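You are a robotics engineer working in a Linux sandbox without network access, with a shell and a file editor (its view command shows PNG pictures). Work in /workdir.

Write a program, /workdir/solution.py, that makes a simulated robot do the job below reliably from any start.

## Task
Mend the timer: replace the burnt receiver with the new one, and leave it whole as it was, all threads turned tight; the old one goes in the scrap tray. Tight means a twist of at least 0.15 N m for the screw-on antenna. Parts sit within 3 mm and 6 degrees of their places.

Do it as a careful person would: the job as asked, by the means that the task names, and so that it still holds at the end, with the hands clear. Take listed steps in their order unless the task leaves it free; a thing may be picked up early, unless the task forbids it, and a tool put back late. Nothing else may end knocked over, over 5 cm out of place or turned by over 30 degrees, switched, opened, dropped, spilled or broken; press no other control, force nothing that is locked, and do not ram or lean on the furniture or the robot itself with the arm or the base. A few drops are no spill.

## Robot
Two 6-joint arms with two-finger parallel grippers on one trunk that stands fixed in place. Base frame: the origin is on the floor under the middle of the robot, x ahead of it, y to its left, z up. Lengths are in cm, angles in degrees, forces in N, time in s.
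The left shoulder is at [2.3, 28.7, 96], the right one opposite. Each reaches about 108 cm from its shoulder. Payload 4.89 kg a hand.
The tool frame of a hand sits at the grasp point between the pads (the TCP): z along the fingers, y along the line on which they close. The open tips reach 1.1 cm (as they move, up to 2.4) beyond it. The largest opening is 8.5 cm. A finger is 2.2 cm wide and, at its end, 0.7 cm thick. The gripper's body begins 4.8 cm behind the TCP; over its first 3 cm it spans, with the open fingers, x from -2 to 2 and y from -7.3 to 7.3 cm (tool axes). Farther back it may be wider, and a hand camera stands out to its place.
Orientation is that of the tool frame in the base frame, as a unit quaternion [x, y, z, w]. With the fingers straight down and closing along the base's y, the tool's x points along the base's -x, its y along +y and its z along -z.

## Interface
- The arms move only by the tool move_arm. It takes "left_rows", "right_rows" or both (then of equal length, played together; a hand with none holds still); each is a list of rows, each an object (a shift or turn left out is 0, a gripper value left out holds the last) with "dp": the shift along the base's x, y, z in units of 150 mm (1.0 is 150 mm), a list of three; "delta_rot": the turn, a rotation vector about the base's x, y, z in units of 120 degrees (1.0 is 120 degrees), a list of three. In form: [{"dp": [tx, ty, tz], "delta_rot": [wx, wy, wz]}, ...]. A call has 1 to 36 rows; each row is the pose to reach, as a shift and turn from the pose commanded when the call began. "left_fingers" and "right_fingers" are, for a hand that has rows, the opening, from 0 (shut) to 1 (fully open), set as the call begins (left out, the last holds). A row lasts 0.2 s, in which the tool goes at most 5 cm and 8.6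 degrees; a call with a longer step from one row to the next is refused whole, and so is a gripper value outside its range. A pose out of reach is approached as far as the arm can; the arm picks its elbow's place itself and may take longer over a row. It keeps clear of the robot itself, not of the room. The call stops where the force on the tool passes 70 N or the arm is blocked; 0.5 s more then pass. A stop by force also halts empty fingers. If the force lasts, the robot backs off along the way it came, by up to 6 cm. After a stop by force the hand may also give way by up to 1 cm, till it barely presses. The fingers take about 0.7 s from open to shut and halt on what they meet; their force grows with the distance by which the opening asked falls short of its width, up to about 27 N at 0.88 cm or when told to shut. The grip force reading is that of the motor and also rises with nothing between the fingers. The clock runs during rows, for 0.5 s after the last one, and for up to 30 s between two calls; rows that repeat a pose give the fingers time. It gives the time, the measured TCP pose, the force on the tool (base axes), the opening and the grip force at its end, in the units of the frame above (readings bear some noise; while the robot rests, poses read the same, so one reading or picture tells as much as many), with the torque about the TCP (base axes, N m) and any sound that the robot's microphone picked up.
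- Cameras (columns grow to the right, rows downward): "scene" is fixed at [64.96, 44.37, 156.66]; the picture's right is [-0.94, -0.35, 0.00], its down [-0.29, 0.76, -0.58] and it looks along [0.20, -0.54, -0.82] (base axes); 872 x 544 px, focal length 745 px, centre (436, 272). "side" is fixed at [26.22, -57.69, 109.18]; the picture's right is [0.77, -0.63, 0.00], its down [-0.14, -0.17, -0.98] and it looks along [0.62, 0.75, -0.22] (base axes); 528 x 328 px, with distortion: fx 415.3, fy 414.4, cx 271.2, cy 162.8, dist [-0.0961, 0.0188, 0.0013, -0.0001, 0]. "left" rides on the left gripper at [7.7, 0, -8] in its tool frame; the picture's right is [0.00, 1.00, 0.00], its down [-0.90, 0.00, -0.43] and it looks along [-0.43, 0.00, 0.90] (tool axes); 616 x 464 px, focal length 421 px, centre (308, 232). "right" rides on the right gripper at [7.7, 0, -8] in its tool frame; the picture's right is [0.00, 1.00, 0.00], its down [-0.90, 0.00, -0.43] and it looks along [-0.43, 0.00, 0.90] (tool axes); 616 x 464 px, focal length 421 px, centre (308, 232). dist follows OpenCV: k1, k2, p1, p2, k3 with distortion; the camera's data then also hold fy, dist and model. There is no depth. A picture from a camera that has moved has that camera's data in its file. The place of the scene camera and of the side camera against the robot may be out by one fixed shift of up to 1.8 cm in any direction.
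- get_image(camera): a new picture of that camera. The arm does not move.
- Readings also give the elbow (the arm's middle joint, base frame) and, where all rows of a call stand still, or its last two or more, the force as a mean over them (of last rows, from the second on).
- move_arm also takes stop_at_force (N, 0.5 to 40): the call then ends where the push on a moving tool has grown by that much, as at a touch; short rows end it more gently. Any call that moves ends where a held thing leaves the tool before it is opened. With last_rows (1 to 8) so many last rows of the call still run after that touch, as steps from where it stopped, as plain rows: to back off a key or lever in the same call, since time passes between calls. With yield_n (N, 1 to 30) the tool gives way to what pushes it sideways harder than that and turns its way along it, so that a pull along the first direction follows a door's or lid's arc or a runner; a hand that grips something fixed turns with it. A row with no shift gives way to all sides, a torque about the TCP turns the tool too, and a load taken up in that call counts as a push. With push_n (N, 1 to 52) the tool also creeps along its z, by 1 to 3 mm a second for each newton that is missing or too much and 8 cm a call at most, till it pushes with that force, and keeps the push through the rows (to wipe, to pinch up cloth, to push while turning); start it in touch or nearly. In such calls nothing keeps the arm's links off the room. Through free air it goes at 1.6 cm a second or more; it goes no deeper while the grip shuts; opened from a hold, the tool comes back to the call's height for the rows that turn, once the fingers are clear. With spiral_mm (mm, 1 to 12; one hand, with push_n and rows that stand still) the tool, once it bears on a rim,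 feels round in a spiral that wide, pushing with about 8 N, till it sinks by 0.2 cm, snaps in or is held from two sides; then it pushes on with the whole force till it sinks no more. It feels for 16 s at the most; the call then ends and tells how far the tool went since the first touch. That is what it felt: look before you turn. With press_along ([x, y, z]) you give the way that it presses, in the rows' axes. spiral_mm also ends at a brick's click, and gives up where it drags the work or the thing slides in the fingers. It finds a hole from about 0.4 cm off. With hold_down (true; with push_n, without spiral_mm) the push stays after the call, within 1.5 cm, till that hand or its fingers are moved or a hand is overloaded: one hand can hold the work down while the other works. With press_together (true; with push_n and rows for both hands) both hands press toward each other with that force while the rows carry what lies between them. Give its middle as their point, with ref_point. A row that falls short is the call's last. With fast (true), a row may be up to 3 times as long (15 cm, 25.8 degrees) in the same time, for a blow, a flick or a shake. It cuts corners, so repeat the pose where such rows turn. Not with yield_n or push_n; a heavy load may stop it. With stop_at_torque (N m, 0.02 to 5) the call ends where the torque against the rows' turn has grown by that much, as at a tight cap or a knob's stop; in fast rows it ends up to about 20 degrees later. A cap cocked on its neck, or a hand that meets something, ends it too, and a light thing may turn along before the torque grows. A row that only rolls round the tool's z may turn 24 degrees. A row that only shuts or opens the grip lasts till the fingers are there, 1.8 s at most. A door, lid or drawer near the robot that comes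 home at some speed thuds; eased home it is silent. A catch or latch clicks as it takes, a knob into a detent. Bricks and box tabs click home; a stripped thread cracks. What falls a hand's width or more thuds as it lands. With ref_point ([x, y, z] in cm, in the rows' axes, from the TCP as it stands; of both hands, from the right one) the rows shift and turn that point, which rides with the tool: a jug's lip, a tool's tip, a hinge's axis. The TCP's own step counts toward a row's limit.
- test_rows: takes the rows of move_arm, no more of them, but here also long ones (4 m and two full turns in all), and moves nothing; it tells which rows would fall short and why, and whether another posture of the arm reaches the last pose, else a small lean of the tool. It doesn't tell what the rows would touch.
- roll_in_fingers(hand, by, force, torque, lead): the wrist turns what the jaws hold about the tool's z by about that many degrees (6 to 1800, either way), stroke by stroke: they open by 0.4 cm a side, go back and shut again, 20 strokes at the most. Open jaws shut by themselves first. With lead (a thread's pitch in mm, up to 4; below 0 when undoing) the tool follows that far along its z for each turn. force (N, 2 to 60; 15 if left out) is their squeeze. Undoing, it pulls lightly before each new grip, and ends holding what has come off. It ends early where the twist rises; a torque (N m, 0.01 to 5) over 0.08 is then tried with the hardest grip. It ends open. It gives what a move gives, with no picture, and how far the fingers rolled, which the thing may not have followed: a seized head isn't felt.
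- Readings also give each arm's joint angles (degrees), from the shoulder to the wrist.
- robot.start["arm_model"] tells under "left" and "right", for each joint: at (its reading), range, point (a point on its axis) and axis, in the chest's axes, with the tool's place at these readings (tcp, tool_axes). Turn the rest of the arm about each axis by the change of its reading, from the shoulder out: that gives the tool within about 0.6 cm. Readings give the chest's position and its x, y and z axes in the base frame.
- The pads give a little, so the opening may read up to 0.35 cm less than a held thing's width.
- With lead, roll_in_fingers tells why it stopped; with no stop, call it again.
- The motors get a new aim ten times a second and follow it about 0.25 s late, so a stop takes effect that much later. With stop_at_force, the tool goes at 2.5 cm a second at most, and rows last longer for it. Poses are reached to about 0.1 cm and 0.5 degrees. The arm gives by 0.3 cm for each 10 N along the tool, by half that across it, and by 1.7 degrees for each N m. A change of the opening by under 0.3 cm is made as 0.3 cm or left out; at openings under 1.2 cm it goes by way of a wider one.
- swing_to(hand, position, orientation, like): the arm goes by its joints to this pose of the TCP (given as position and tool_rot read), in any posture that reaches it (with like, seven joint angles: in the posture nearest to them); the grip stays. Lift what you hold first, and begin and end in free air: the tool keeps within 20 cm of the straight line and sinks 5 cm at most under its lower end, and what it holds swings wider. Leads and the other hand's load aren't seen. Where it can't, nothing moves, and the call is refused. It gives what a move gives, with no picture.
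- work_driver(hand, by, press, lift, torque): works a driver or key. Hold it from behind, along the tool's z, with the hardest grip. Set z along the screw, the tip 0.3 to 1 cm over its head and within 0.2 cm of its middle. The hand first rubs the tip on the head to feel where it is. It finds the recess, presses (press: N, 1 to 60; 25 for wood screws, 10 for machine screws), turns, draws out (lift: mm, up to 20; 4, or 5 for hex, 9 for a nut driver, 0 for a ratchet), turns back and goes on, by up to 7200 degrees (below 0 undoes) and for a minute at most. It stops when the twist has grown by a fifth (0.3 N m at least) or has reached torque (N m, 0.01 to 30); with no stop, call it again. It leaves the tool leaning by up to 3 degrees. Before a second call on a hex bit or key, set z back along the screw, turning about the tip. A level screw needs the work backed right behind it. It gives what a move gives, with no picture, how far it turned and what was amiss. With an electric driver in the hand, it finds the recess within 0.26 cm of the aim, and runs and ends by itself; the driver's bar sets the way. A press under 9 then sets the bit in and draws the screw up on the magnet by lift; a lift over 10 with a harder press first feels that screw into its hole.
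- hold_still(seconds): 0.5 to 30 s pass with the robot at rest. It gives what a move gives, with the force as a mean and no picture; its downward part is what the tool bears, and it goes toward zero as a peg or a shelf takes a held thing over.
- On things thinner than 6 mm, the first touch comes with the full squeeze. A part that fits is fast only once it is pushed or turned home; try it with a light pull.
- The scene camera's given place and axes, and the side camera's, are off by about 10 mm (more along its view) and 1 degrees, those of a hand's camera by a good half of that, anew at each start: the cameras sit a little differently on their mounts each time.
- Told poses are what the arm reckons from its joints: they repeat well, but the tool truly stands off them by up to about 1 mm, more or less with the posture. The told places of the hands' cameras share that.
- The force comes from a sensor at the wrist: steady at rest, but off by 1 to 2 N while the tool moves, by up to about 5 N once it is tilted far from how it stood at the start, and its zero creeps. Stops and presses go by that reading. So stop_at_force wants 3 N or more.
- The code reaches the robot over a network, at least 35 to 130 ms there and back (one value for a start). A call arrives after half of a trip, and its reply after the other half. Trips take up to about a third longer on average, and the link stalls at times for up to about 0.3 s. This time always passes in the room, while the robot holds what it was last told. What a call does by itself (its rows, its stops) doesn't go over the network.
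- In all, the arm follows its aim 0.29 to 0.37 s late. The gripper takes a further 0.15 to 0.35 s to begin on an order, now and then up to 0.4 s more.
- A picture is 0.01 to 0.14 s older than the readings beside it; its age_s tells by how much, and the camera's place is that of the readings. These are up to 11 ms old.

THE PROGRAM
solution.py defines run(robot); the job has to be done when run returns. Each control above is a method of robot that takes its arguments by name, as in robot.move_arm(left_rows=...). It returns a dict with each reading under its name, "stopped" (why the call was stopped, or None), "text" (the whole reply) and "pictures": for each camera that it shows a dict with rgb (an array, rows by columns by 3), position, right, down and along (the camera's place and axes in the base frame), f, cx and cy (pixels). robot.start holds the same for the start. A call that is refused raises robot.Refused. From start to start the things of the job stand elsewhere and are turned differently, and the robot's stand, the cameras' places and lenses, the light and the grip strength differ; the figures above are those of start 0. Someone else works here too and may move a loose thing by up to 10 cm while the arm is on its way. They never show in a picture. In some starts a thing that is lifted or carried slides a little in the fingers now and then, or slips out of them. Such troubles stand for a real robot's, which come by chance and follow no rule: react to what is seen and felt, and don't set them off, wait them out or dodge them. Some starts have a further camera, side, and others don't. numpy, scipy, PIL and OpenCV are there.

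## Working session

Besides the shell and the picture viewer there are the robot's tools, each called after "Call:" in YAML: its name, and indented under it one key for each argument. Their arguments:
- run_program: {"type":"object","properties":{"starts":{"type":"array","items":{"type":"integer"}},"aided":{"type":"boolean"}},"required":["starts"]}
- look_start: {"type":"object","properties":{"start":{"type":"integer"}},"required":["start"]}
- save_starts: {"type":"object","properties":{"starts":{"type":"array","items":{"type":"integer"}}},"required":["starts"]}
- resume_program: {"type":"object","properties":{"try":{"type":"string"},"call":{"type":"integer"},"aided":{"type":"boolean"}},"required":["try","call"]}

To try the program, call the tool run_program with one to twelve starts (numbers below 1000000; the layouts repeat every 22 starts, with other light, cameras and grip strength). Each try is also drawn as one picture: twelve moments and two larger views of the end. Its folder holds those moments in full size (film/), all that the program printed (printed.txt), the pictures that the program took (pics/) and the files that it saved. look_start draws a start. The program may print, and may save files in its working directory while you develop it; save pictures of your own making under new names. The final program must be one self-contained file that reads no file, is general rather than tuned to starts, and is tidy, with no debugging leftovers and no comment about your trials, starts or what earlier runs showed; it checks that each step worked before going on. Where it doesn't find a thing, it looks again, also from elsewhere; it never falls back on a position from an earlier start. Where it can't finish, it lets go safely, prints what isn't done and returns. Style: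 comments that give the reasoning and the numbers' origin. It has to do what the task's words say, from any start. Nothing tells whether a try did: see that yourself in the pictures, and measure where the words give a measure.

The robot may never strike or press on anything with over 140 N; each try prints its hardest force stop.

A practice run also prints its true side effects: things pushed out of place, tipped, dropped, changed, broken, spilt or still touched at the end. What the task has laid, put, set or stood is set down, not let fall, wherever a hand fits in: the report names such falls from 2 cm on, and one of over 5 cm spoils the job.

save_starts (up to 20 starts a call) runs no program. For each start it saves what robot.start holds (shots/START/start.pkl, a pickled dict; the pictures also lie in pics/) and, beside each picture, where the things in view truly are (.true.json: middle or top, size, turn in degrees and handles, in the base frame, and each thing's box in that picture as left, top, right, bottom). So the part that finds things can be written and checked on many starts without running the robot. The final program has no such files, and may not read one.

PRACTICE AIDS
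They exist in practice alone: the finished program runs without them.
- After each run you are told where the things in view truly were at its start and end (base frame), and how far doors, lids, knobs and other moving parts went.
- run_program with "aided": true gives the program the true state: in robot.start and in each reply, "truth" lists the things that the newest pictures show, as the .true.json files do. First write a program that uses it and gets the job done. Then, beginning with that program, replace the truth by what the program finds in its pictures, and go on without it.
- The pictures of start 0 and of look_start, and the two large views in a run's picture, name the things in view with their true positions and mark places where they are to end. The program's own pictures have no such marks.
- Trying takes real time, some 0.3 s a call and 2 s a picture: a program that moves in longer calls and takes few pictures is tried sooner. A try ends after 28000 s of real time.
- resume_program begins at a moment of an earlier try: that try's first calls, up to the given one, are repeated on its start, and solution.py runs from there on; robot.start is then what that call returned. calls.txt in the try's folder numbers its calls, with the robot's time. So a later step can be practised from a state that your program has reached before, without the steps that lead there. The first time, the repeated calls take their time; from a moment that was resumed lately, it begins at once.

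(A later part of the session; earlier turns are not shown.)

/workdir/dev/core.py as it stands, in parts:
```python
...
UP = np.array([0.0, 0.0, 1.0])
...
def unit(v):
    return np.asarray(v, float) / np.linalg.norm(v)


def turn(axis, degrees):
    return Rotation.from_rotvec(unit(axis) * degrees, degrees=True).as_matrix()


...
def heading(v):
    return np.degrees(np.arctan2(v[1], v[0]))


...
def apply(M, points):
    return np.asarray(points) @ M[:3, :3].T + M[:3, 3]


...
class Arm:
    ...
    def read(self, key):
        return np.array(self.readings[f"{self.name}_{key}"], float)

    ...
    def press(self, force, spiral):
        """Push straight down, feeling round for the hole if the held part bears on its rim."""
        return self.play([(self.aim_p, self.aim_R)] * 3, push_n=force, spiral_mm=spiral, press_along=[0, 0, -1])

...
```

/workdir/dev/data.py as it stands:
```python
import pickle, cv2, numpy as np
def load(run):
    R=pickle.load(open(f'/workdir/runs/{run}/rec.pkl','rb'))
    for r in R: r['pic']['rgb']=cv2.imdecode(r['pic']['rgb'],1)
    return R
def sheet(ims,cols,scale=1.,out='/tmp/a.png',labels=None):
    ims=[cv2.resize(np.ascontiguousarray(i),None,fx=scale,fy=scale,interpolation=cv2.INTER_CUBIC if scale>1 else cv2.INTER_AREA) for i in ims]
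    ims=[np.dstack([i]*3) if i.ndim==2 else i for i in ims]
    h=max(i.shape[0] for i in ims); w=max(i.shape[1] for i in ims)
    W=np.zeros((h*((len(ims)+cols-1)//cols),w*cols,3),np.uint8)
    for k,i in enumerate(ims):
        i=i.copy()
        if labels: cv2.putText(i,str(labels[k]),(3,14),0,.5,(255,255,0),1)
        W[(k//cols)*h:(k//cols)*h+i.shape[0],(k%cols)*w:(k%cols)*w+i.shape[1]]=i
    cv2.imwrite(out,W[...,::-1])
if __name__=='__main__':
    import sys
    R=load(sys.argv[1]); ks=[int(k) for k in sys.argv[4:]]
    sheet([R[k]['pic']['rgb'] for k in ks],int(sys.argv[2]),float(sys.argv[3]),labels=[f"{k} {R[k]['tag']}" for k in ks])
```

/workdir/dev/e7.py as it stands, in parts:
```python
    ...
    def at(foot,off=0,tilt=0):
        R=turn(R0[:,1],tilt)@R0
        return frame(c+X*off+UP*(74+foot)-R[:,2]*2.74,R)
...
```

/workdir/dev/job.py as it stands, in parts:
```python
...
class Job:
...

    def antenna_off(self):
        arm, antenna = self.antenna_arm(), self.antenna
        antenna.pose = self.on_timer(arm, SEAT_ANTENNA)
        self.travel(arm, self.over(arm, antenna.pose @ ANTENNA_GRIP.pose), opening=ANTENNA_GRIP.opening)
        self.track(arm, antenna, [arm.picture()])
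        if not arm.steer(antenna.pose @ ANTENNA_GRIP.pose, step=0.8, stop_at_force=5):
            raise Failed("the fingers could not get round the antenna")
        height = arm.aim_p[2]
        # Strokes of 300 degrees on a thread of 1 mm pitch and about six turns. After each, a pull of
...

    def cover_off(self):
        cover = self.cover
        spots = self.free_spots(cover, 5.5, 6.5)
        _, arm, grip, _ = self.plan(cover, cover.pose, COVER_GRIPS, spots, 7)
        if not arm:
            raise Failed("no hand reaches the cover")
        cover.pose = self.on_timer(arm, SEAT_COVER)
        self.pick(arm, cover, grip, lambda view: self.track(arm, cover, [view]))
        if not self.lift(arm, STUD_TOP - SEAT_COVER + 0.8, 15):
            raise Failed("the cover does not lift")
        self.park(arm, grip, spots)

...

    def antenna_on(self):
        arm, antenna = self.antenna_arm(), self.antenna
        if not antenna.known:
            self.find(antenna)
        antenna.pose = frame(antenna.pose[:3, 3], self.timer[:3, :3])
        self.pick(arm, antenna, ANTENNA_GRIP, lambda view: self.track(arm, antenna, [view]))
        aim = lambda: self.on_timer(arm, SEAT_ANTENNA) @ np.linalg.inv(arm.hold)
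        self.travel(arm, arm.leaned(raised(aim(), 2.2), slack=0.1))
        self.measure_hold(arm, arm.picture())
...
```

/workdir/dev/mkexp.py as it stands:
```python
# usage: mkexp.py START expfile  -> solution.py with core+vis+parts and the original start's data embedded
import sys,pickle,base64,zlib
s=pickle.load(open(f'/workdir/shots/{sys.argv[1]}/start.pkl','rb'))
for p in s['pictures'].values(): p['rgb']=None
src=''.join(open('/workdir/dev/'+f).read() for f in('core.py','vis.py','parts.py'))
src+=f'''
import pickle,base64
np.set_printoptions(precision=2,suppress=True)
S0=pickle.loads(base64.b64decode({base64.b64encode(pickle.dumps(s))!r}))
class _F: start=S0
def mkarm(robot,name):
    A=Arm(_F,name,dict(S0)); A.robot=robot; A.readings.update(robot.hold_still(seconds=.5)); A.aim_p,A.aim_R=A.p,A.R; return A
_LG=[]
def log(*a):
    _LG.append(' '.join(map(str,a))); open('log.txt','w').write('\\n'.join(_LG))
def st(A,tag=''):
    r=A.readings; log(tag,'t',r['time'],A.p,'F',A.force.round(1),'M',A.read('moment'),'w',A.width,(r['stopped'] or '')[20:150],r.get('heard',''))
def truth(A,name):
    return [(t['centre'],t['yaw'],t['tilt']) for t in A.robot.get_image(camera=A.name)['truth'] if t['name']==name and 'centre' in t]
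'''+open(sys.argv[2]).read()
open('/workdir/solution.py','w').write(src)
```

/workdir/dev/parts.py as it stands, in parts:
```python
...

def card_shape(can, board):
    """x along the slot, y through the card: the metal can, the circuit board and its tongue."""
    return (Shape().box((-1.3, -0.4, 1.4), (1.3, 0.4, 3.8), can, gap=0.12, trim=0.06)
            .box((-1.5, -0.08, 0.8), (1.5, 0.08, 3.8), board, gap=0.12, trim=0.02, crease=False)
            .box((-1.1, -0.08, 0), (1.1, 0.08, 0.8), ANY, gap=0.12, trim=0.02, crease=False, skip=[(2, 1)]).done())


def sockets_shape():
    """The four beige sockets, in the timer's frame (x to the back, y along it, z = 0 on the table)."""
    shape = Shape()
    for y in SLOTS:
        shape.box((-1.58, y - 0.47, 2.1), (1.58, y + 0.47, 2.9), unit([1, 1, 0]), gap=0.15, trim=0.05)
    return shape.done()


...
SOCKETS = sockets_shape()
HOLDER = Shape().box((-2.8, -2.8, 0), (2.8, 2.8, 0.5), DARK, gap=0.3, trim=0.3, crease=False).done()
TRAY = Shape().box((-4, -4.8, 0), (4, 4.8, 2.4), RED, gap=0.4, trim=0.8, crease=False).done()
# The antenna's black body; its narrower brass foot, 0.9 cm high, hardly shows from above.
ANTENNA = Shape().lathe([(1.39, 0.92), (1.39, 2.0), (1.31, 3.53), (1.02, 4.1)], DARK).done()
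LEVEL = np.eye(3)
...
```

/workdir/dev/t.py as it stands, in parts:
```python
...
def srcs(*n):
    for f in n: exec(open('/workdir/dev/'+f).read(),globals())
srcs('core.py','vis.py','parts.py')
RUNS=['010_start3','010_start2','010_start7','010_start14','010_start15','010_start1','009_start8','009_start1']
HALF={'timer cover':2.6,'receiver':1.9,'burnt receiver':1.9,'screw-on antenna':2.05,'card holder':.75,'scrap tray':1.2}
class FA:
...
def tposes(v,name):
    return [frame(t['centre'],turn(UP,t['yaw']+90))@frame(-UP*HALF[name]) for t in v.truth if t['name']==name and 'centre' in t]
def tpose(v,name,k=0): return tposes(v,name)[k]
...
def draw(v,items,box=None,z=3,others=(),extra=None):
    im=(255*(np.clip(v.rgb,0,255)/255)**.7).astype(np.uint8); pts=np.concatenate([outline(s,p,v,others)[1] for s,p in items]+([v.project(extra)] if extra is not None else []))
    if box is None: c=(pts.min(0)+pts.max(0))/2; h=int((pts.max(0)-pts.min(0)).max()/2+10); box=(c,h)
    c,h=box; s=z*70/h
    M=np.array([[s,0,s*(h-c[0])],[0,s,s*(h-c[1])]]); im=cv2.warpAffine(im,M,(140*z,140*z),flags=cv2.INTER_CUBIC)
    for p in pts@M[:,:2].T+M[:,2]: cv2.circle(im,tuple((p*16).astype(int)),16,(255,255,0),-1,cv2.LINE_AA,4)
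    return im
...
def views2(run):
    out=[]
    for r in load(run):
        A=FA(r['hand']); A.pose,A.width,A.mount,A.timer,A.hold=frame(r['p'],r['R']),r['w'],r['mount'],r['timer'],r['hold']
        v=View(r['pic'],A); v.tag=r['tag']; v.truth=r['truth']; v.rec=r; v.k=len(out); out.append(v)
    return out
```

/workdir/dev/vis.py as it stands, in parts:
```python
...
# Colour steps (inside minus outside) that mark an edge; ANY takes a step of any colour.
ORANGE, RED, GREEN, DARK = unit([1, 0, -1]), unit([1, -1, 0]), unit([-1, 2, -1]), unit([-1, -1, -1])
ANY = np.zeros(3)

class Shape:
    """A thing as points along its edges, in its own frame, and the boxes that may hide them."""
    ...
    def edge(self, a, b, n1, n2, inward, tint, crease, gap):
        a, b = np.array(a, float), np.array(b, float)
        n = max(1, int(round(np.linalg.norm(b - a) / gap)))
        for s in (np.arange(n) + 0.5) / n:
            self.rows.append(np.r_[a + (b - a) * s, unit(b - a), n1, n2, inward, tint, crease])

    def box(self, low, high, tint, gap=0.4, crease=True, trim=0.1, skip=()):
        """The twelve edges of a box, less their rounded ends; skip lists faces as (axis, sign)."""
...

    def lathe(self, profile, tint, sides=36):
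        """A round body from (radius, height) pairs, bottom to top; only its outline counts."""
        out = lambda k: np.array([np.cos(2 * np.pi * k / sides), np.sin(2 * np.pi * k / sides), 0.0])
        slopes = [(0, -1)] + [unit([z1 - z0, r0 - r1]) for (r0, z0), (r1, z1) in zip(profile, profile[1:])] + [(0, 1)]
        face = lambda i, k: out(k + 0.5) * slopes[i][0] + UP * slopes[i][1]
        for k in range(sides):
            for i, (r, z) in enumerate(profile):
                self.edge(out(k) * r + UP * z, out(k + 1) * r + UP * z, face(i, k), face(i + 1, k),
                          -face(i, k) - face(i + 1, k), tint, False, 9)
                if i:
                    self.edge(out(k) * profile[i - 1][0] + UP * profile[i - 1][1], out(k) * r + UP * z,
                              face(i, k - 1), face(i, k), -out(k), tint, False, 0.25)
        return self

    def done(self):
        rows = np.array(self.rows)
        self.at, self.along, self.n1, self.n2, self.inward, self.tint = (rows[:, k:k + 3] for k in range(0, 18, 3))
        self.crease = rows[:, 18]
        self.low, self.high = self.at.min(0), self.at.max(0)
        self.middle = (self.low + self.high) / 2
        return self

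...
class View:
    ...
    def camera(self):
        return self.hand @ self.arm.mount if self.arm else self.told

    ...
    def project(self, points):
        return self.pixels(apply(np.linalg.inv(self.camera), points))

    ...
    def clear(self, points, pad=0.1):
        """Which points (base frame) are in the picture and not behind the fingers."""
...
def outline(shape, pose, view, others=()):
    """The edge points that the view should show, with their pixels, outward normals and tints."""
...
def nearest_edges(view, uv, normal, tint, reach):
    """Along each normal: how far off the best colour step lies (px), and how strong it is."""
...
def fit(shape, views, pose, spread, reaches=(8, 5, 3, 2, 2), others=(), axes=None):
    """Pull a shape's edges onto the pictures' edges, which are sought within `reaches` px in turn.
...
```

```bash
cd /workdir; cat runs/013_start14/log.txt | cut -c1-330
```

```text
 t 255.3 [ 68.93 -47.76  85.47] F [ 0.7  0.3 -0.3] M [-0.04  0.09 -0.01] w 2.77  
OFF 0
touch t 258.8 [ 68.94 -47.76  83.77] F [-1.   0.2  0.3] M [-0.04 -0.08  0.  ] w 2.77 ght hand): the force on the tool changed by as much as was asked; the commanded pose now lies on the row's line, as far along as t 
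press t 265.3 [ 68.94 -47.76  83.77] F [-1.6  0.3  8.1] M [0.04 0.04 0.02] w 2.77 ght hand): it sank and bears again, or is held from two sides; the commanded pose is now the measured one 
time: 265.3 left_position: [52.02, 33.58, 98.42] left_tool_rot: [0.0, 1.0, 0.0, 0.0] left_force: [0.4, 0.6, 0.4] left_mean force: [0.49, 0.32, -0.19] left_moment: [-0.07, 0.07, -0.01] left_gripper_width: 8.51 left_grasp_force: 0.1 left_joint angles: [-6.3, -1.5, 0.0, 115.3, 113.9, 90.0, -6.3] left_elbow: [5.01, 41.19, 138.5] rig
[([69.0, -47.7, 83.1], -72.0, 0)]
lift t 266.9 [ 68.94 -47.76  83.77] F [-1.1  0.1  1.2] M [ 0.03 -0.06  0.  ] w 2.77 ght hand): the force on the tool changed by as much as was asked; the commanded pose now lies on the row's line, as far along as t 
OFF 0.12
touch t 270.3 [ 68.97 -47.77  83.78] F [-3.5  1.  -1.6] M [-0.04  0.03  0.  ] w 2.77 ght hand): the force on the tool changed by as much as was asked; the commanded pose now lies on the row's line, as far along as t 
press t 278.0 [ 68.96 -47.76  83.77] F [0.1 0.7 7.6] M [-0.01  0.   -0.01] w 2.77 ght hand): it sank and bears again, or is held from two sides; the commanded pose is now the measured one 
time: 278.0 left_position: [52.0, 33.6, 98.42] left_tool_rot: [0.0, 1.0, 0.0, 0.0] left_force: [0.8, 0.8, -0.1] left_mean force: [0.9, 0.91, 0.07] left_moment: [-0.11, 0.11, -0.01] left_gripper_width: 8.51 left_grasp_force: 0.0 left_joint angles: [-6.3, -1.5, 0.0, 115.3, 113.9, 90.0, -6.3] left_elbow: [5.01, 41.19, 138.5] right_
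[([69.0, -47.7, 83.1], -73.0, 0)]
lift t 279.5 [ 68.96 -47.76  83.77] F [-1.7 -0.9  0.4] M [ 0.01 -0.01  0.02] w 2.77 ght hand): the force on the tool changed by as much as was asked; the commanded pose now lies on the row's line, as far along as t 
OFF 0.22
touch t 282.8 [ 69.15 -47.88  84.  ] F [-0.2  0.2 -0.3] M [-0.04 -0.04  0.  ] w 2.77 ght hand): the force on the tool changed by as much as was asked; the commanded pose now lies on the row's line, as far along as t 
press t 288.8 [ 68.99 -47.79  83.77] F [-0.9 -0.2  7.9] M [ 0.02 -0.04  0.01] w 2.77 ght hand): it sank and bears again, or is held from two sides; the commanded pose is now the measured one 
time: 288.8 left_position: [52.01, 33.6, 98.42] left_tool_rot: [0.0, 1.0, 0.0, 0.0] left_force: [0.3, 0.7, 0.1] left_mean force: [0.63, 1.06, -0.31] left_moment: [-0.11, 0.06, -0.01] left_gripper_width: 8.51 left_grasp_force: 0.1 left_joint angles: [-6.3, -1.5, 0.0, 115.3, 113.9, 90.0, -6.3] left_elbow: [5.01, 41.19, 138.5] righ
[([69.0, -47.7, 83.1], -75.0, 0)]
lift t 290.3 [ 68.99 -47.79  83.77] F [-1.2  0.1  0.6] M [ 0.   -0.01  0.  ] w 2.77 ght hand): the force on the tool changed by as much as was asked; the commanded pose now lies on the row's line, as far along as t 
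OFF 0.32
touch t 293.8 [ 69.03 -47.83  83.79] F [-5.   2.9 -2.7] M [-0.05 -0.23 -0.03] w 2.77 ght hand): the force on the tool changed by as much as was asked; the commanded pose now lies on the row's line, as far along as t 
press t 311.2 [ 69.03 -47.84  83.75] F [-0.4  1.2  7. ] M [-0.04  0.05 -0.03] w 2.77  
time: 311.2 left_position: [52.02, 33.61, 98.41] left_tool_rot: [0.0, 1.0, 0.0, 0.0] left_force: [0.1, 0.7, -0.5] left_mean force: [0.18, 0.73, -0.45] left_moment: [-0.1, 0.02, -0.01] left_gripper_width: 8.51 left_grasp_force: 0.1 left_joint angles: [-6.3, -1.5, 0.0, 115.3, 113.9, 90.0, -6.3] left_elbow: [5.01, 41.19, 138.5] rig
[([68.9, -47.7, 83.1], -74.0, 0)]
lift t 312.7 [ 69.03 -47.84  83.74] F [0.5 0.9 1. ] M [-0.08  0.    0.  ] w 2.77 ght hand): the force on the tool changed by as much as was asked; the commanded pose now lies on the row's line, as far along as t 
OFF 0.45
touch t 316.2 [ 69.22 -48.09  84.07] F [0.1 0.2 0.6] M [-0.05 -0.04 -0.02] w 2.77 ght hand): the force on the tool changed by as much as was asked; the commanded pose now lies on the row's line, as far along as t 
press t 323.4 [ 69.05 -47.84  83.75] F [-1.   0.9  7.6] M [0.03 0.   0.  ] w 2.71 ght hand): it sank and bears again, or is held from two sides; the commanded pose is now the measured one 
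time: 323.4 left_position: [52.02, 33.59, 98.42] left_tool_rot: [0.0, 1.0, 0.0, 0.0] left_force: [0.5, 0.6, 0.6] left_mean force: [0.2, 0.73, 0.39] left_moment: [-0.08, 0.07, 0.0] left_gripper_width: 8.51 left_grasp_force: 0.0 left_joint angles: [-6.3, -1.5, 0.0, 115.3, 113.9, 90.0, -6.3] left_elbow: [5.01, 41.19, 138.5] right_p
[([69.0, -47.7, 83.1], -78.0, 0)]
lift t 324.9 [ 69.05 -47.83  83.78] F [ 0.3  0.2 -0.4] M [-0.03  0.04 -0.01] w 2.71 ght hand): the force on the tool changed by as much as was asked; the commanded pose now lies on the row's line, as far along as t 
TILT 3
touch t 328.4 [ 69.09 -47.91  83.79] F [-0.6 -0.4  0.2] M [ 0.02 -0.09 -0.01] w 2.77 ght hand): the force on the tool changed by as much as was asked; the commanded pose now lies on the row's line, as far along as t 
press t 345.7 [ 69.11 -47.91  83.75] F [-0.3 -0.1  6.4] M [ 0.07 -0.11 -0.04] w 2.77  
[([69.0, -47.7, 83.1], -77.0, 0)]
turn t 350.6 [ 68.79 -47.83  83.72] F [-6.4  1.1  4. ] M [-0.43 -0.17  0.01] w 2.81  
[([69.0, -47.7, 83.0], 158.0, 0)]
pull 0.01 t 351.9 [ 68.79 -47.83  83.73] F [-3.4  0.  -3. ] M [-0.36  0.   -0.02] w 2.81  
back t 358.3 [ 69.11 -47.86  83.75] F [4.3 2.1 2.5] M [ 0.01 -0.08  0.  ] w 2.71  
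lift t 360.3 [ 68.98 -47.91  84.77] F [ 0.2  0.  -0.4] M [-0.01  0.04 -0.02] w 2.71  
TILT 6
touch t 364.5 [ 69.13 -47.92  83.73] F [0.4 0.  0.3] M [-0.03 -0.1  -0.02] w 2.77 ght hand): the force on the tool changed by as much as was asked; the commanded pose now lies on the row's line, as far along as t 
press t 381.9 [ 69.11 -47.93  83.68] F [0.6 0.2 6.9] M [-0.06  0.04 -0.06] w 2.71  
[([68.9, -47.7, 83.1], -77.0, 0)]
turn t 386.3 [ 68.78 -47.83  83.66] F [3.8 3.7 5.1] M [-0.57 -0.37  0.02] w 2.9  
[([69.0, -47.7, 83.0], 157.0, 0)]
pull 0.00 t 387.6 [ 68.78 -47.83  83.66] F [ 7.3  2.  -3.2] M [-0.57 -0.27 -0.03] w 2.9  
back t 394.1 [ 69.11 -47.89  83.64] F [14.7  2.4  4.4] M [-0.08 -0.24 -0.06] w 2.77  
lift t 396.0 [ 68.55 -47.92  84.52] F [ 0.4  0.5 -1.4] M [-0.06  0.06 -0.01] w 2.77  
```

```bash
cd /workdir/dev
cat > /tmp/y.py <<'E'
exec(open('/workdir/dev/t.py').read())
ims=[];lab=[]
for run in ['012_start3','012_start14']:
    V=views2(run)
    v=[v for v in V if v.tag=='new_in'][0]
    P=tpose(v,'receiver'); 
    ts=[t for t in v.truth if t['name']=='receiver']; print(ts)
    P=min(tposes(v,'receiver'),key=lambda P:P[2,3]); H=tpose(v,'card holder')
    ims.append(draw(v,[(HOLDER,H)],z=4))
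    for u in V[v.k+1:v.k+3]: ims.append(draw(u,[(HOLDER,H)],z=4))
sheet(ims,3,.9)
E
python3 /tmp/y.py
```

```text
[{'name': 'receiver', 'centre': [82.5, 15.8, 78.1], 'size': [0.8, 3.0, 3.8], 'yaw': -90.0, 'tilt': 0, 'foot_top_z': [76.2, 80.0]}, {'name': 'receiver', 'centre': [82.5, 12.6, 78.1], 'size': [0.8, 3.0, 3.8], 'yaw': -90.0, 'tilt': 0, 'foot_top_z': [76.2, 80.0]}, {'name': 'receiver', 'centre': [82.4, 26.2, 76.7], 'size': [0.8, 3.0, 3.8], 'yaw': -94.0, 'tilt': 0, 'foot_top_z': [74.8, 78.6]}, {'name': 'receiver', 'centre': [82.5, 4.2, 78.1], 'size': [0.8, 3.0, 3.8], 'yaw': -90.0, 'tilt': 0, 'foot_top_z': [76.2, 80.0]}]
[{'name': 'receiver', 'centre': [73.1, -43.6, 78.1], 'size': [0.8, 3.0, 3.8], 'yaw': -135.0, 'tilt': 0, 'foot_top_z': [76.2, 80.0]}, {'name': 'receiver', 'centre': [70.8, -45.9, 78.1], 'size': [0.8, 3.0, 3.8], 'yaw': -135.0, 'tilt': 0, 'foot_top_z': [76.2, 80.0]}, {'name': 'receiver', 'centre': [73.4, -32.3, 76.7], 'size': [0.8, 3.0, 3.8], 'yaw': -129.0, 'tilt': 0, 'foot_top_z': [74.8, 78.6]}]
```

View /tmp/a.png

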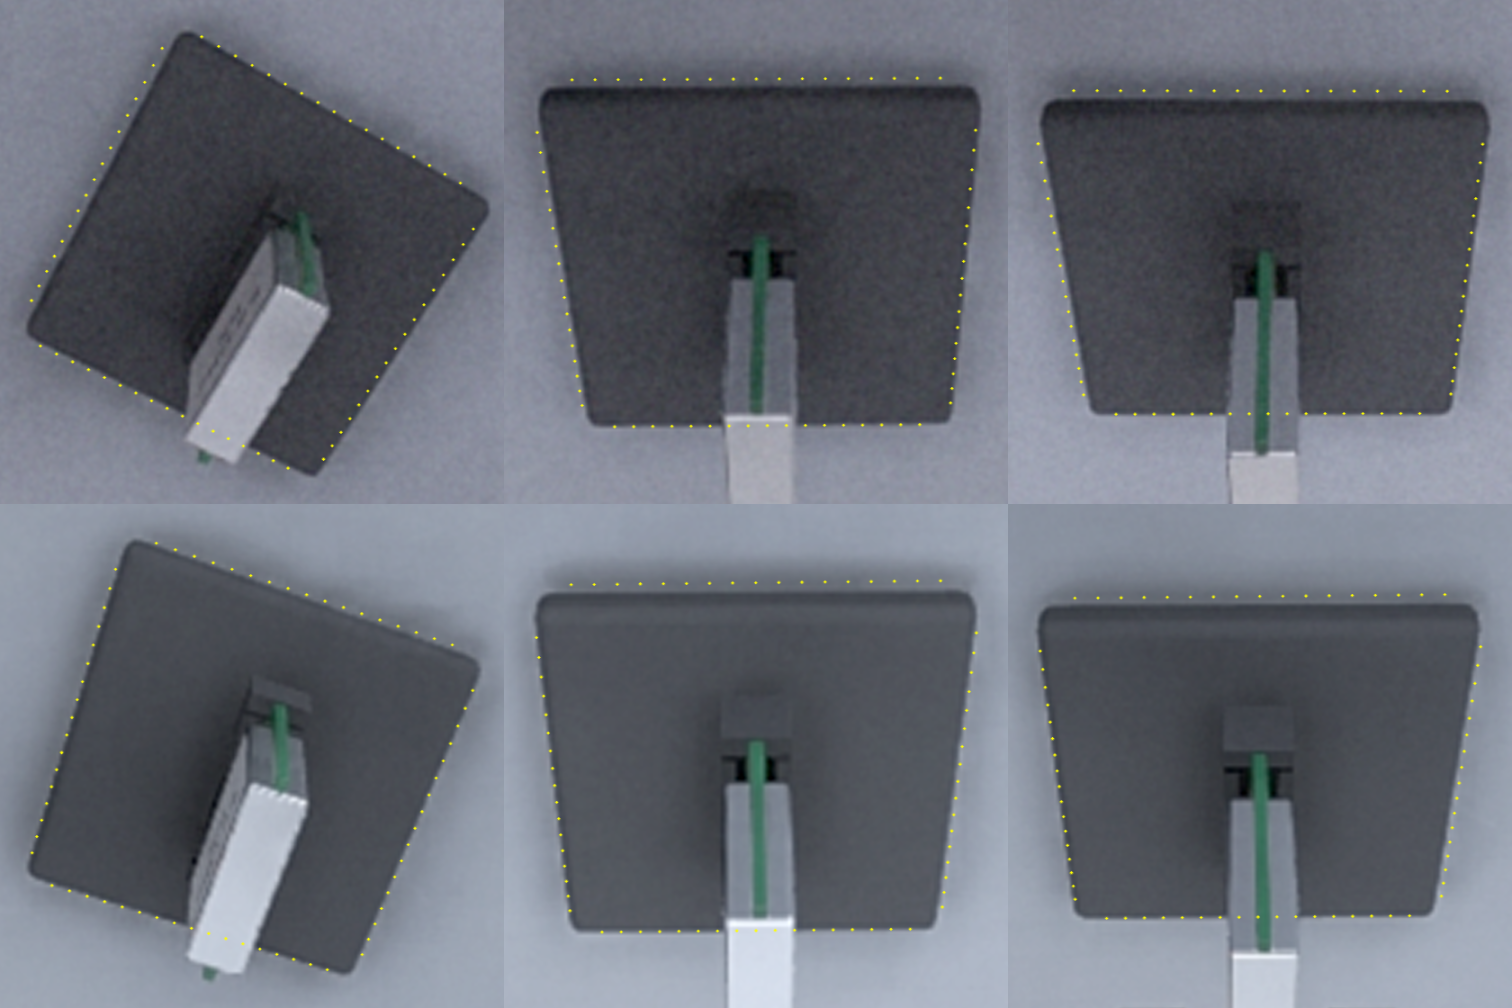

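```bash
cd /workdir/dev; cp job.py job_v1.py; python3 - <<'E'
import re
s=open('parts.py').read()
a=s.index('def card_shape'); b=s.index('def sockets_shape')
s=s[:a]+'''def card_shape(can, board):
    """x along the slot, y through the card: the metal can, the circuit board and its tongue."""
    return (Shape().box((-1.29, -0.39, 1.3), (1.29, 0.39, 3.8), can, gap=0.12, trim=0.06)
            .box((-1.49, -0.075, 0.8), (1.49, 0.075, 3.75), board, gap=0.12, trim=0.02, crease=False)
            .box((-1.1, -0.075, 0), (1.1, 0.075, 0.8), ANY, gap=0.12, trim=0.02, crease=False, skip=[(2, 1)]).done())


'''+s[b:]
s=s.replace('HOLDER = Shape().box((-2.8, -2.8, 0), (2.8, 2.8, 0.5), DARK, gap=0.3, trim=0.3, crease=False).done()',
 '# Holder and tray are rounded underneath, so their outlines begin a little above the table.\nHOLDER = Shape().box((-2.79, -2.79, 0.14), (2.79, 2.79, 0.51), DARK, gap=0.3, trim=0.3, crease=False).done()')
s=s.replace('Shape().box((-4, -4.8, 0), (4, 4.8, 2.4), RED','Shape().box((-3.98, -4.81, 0.34), (3.98, 4.81, 2.32), RED')
s=s.replace('''# The antenna's black body; its narrower brass foot, 0.9 cm high, hardly shows from above.
ANTENNA = Shape().lathe([(1.39, 0.92), (1.39, 2.0), (1.31, 3.53), (1.02, 4.1)], DARK).done()''','''# The antenna's black body on its narrower brass foot.
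ANTENNA = (Shape().lathe([(1.39, 0.92), (1.39, 2.0), (1.31, 3.53), (1.02, 4.1)], DARK)
           .lathe([(1.1, 0.02), (1.1, 0.9)], BRASS, closed=False).done())''')
open('parts.py','w').write(s)
E
cat > /tmp/y.py <<'E'
exec(open('/workdir/dev/t.py').read().replace("srcs('core.py','vis.py','parts.py')","srcs('core.py','vis.py')"))
HALF['x']=0
ims=[];lab=[]
for run in ['012_start3','012_start14']:
    V=views2(run)
    for v in V:
        if v.tag in('antenna_on','antenna_off','cover_off'):
            try: P=tpose(v,'screw-on antenna')
            except: continue
            if P[2,3]>74.3 and v.k!=7: continue
            d=v.camera[:3,3]-P[:3,3]; R=turn(UP,heading(d)+90)
            print(run,v.k,np.linalg.norm(d),np.degrees(np.arccos(unit(d)[2])))
            c=v.project(apply(P,UP*2)); h=2.8*v.f/np.linalg.norm(d)
            M=np.array([[200/h,0,200-200/h*c[0]],[0,200/h,200-200/h*c[1]]])
            ims.append(cv2.warpAffine((255*(np.clip(v.rgb,0,255)/255)**.6).astype(np.uint8),M,(400,400),flags=cv2.INTER_CUBIC)); lab.append(f'{run} {v.k}')
sheet(ims[:12],4,.9,labels=lab)
E
python3 /tmp/y.py
```

```text
012_start3 12 19.01556930313451 16.401013524778318
012_start3 13 25.078155273679993 33.03737422471392
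012_start3 14 19.826650648245984 43.305289269291414
012_start3 15 19.537327027340307 19.017442225165723
012_start3 16 21.122266165344186 17.712495136926226
012_start3 38 21.3679237825413 19.924520187502782
012_start14 7 14.223357670749113 34.10546722214079
012_start14 8 19.70168241449953 23.635672967357642
012_start14 9 36.93958382380955 54.101747235542234
012_start14 10 33.46754376791653 63.55779656481187
012_start14 11 53.79095759104451 69.2635790501311
012_start14 12 54.36454073886403 67.52233402625363
012_start14 32 22.19176194131508 20.88169130383284
012_start14 33 19.40321445282432 24.155950353935875
012_start14 34 14.562899918800445 33.03866320304035
```

View /tmp/a.png

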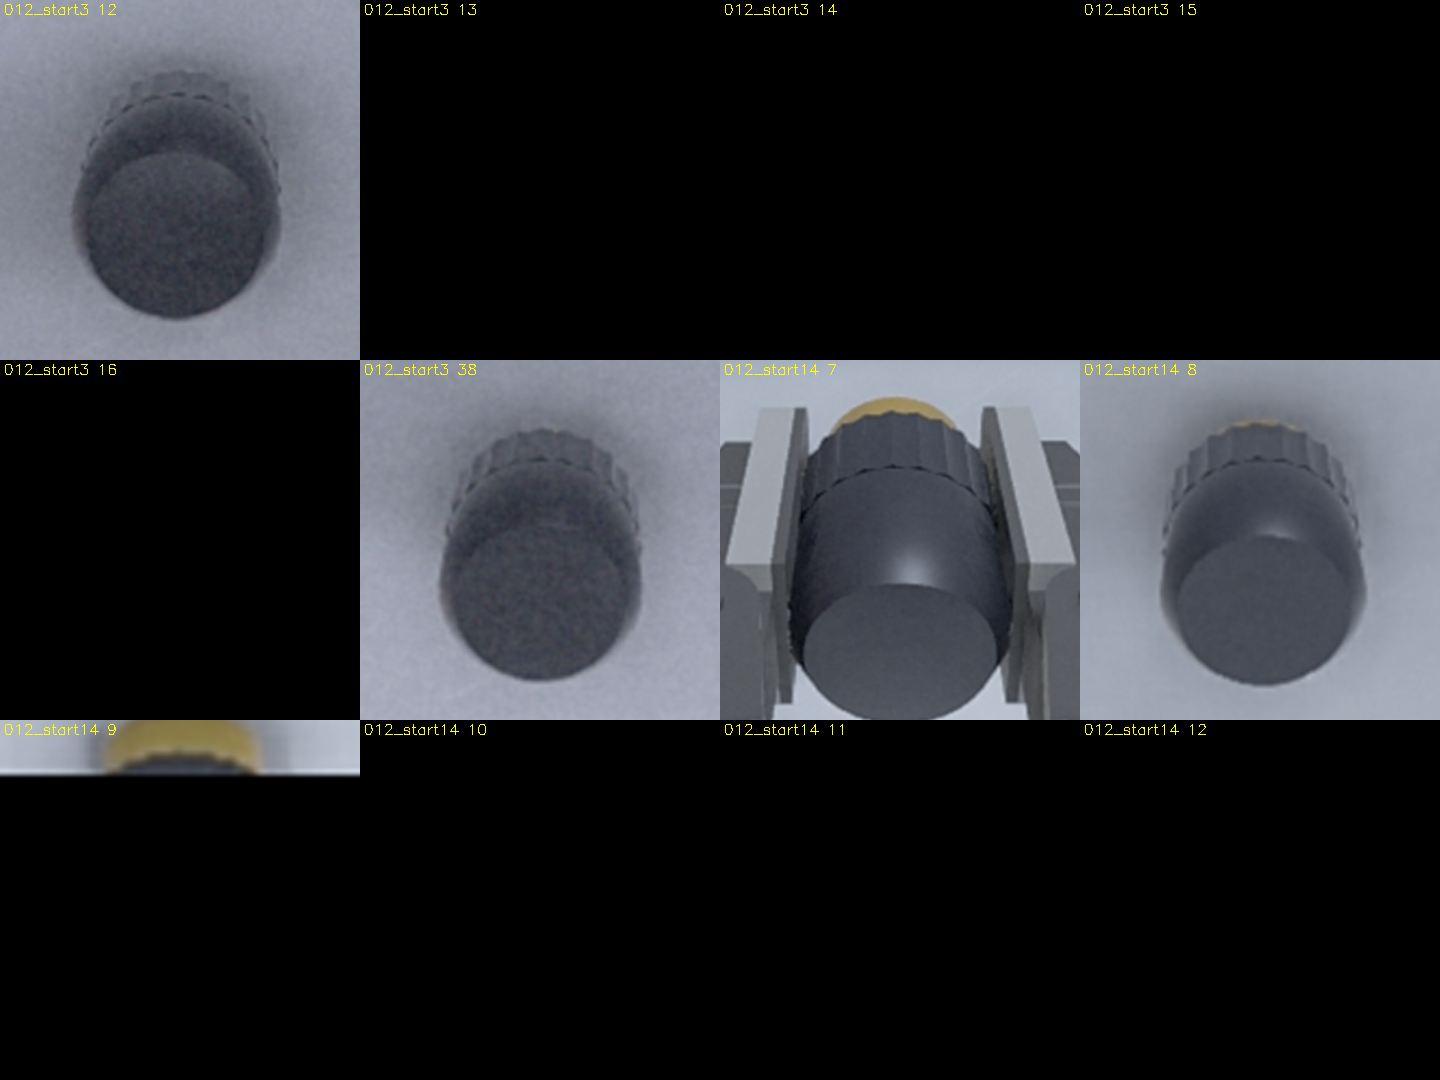

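```bash
cd /workdir/dev; python3 - <<'E'
s=open('vis.py').read()
a=s.index('    def lathe('); b=s.index('    def done(')
s=s[:a]+'''    def lathe(self, profile, tint, ends, sides=36):
        """A round body from (radius, height) pairs, bottom to top; `ends` lists the rings that show as creases."""
        out = lambda k: np.array([np.cos(2 * np.pi * k / sides), np.sin(2 * np.pi * k / sides), 0.0])
        slopes = [(0, -1)] + [unit([z1 - z0, r0 - r1]) for (r0, z0), (r1, z1) in zip(profile, profile[1:])] + [(0, 1)]
        face = lambda i, k: out(k + 0.5) * slopes[i][0] + UP * slopes[i][1]
        for k in range(sides):
            for i, (r, z) in enumerate(profile):
                self.edge(out(k) * r + UP * z, out(k + 1) * r + UP * z, face(i, k), face(i + 1, k),
                          -face(i, k) - face(i + 1, k), tint, i in ends, 9)
                if i:
                    self.edge(out(k) * profile[i - 1][0] + UP * profile[i - 1][1], out(k) * r + UP * z,
                              face(i, k - 1), face(i, k), -out(k), tint, False, 0.25)
        # Boxes inscribed in its lowest part stand in for it where it hides something.
        (r, low), (_, high) = profile[:2]
        self.solids += [(-out(k) * r + UP * low, out(k) * r + UP * high) for k in np.array([1, 2, 3, 4, 5]) * sides / 24]
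        return self

'''+s[b:]
s=s.replace("ORANGE, RED, GREEN, DARK = unit([1, 0, -1]), unit([1, -1, 0]), unit([-1, 2, -1]), unit([-1, -1, -1])\nANY = np.zeros(3)",
"ORANGE, RED, GREEN, BRASS = unit([1, 0, -1]), unit([1, -1, 0]), unit([-1, 2, -1]), unit([1, 1, -2])\nDARK, ANY = unit([-1, -1, -1]), np.zeros(3)")
open('vis.py','w').write(s)
s=open('parts.py').read()
s=s.replace("(1.02, 4.1)], DARK)","(1.02, 4.1)], DARK, ends=[3])").replace("BRASS, closed=False)","BRASS, ends=[0])")
open('parts.py','w').write(s)
E
cat > /tmp/y.py <<'E'
exec(open('/workdir/dev/t.py').read())
D=[]
for run in ['012_start3','012_start14','012_start8']:
    for v in views2(run):
        try: P=tpose(v,'screw-on antenna')
        except: continue
        if v.clear(apply(P,np.array([[0,0,0],[0,0,4.1]])),-1).all() and np.linalg.norm(v.camera[:3,3]-P[:3,3])<26 and v.tag!='find_timer' and v.k!=36: D.append((run,v,P))
print(len(D))
for rf in (1.05,1.1,1.15,1.2,1.25):
  for z0 in(.0,.1):
    S=(Shape().lathe([(1.39, 0.92), (1.39, 2.0), (1.31, 3.53), (1.02, 4.1)], DARK, ends=[3]).lathe([(rf, z0), (rf, 0.9)], BRASS, ends=[0]).done())
    E=[]
    for run,v,P in D:
        Q,sh=fit(S,[v],P,[.1,.1,.1,0,0,0],(3,2,2))
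        keep,uv,n,t=outline(S,Q,v); o,st=nearest_edges(v,uv,n,t,4); m=(S.at[keep,2]<.2)&(st>8)
        if m.sum()>2: E.append(np.median(o[m]))
    print(rf,z0,np.round(E,1))
ims=[draw(v,[(ANTENNA,fit(ANTENNA,[v],P,[.1,.1,.1,0,0,0],(3,2,2))[0])]) for run,v,P in D]
sheet(ims[:15],5,.7)
E
python3 /tmp/y.py
```

```text
15
1.05 0.0 [ 0.4  0.2  0.4 -0.   0.8]
1.05 0.1 [2.6 1.8 1.9 0.8 3. ]
1.1 0.0 [-0.3 -0.4 -0.4 -0.5  0.1]
1.1 0.1 [ 0.7  0.2  0.4 -0.   1.3]
1.15 0.0 [-1.9 -2.2 -1.9 -2.6 -0.5]
1.15 0.1 [-0.3 -0.3 -0.4 -0.3  0. ]
1.2 0.0 [-3.4 -3.6 -2.4 -3.4 -3.9 -1.1]
1.2 0.1 [-1.9 -2.1 -1.9 -2.6 -0.2]
1.25 0.0 [-2.9 -4.1]
1.25 0.1 [-3.4 -3.6 -3.4 -3.9 -0.2]Traceback (most recent call last):
  File "/tmp/y.py", line 18, in <module>
    ims=[draw(v,[(ANTENNA,fit(ANTENNA,[v],P,[.1,.1,.1,0,0,0],(3,2,2))[0])]) for run,v,P in D]
         ~~~~^^^^^^^^^^^^^^^^^^^^^^^^^^^^^^^^^^^^^^^^^^^^^^^^^^^^^^^^^^^^^^
  File "<string>", line 35, in draw
    return umr_minimum(a, axis, None, out, keepdims, initial, where)
ValueError: zero-size array to reduction operation minimum which has no identity
```

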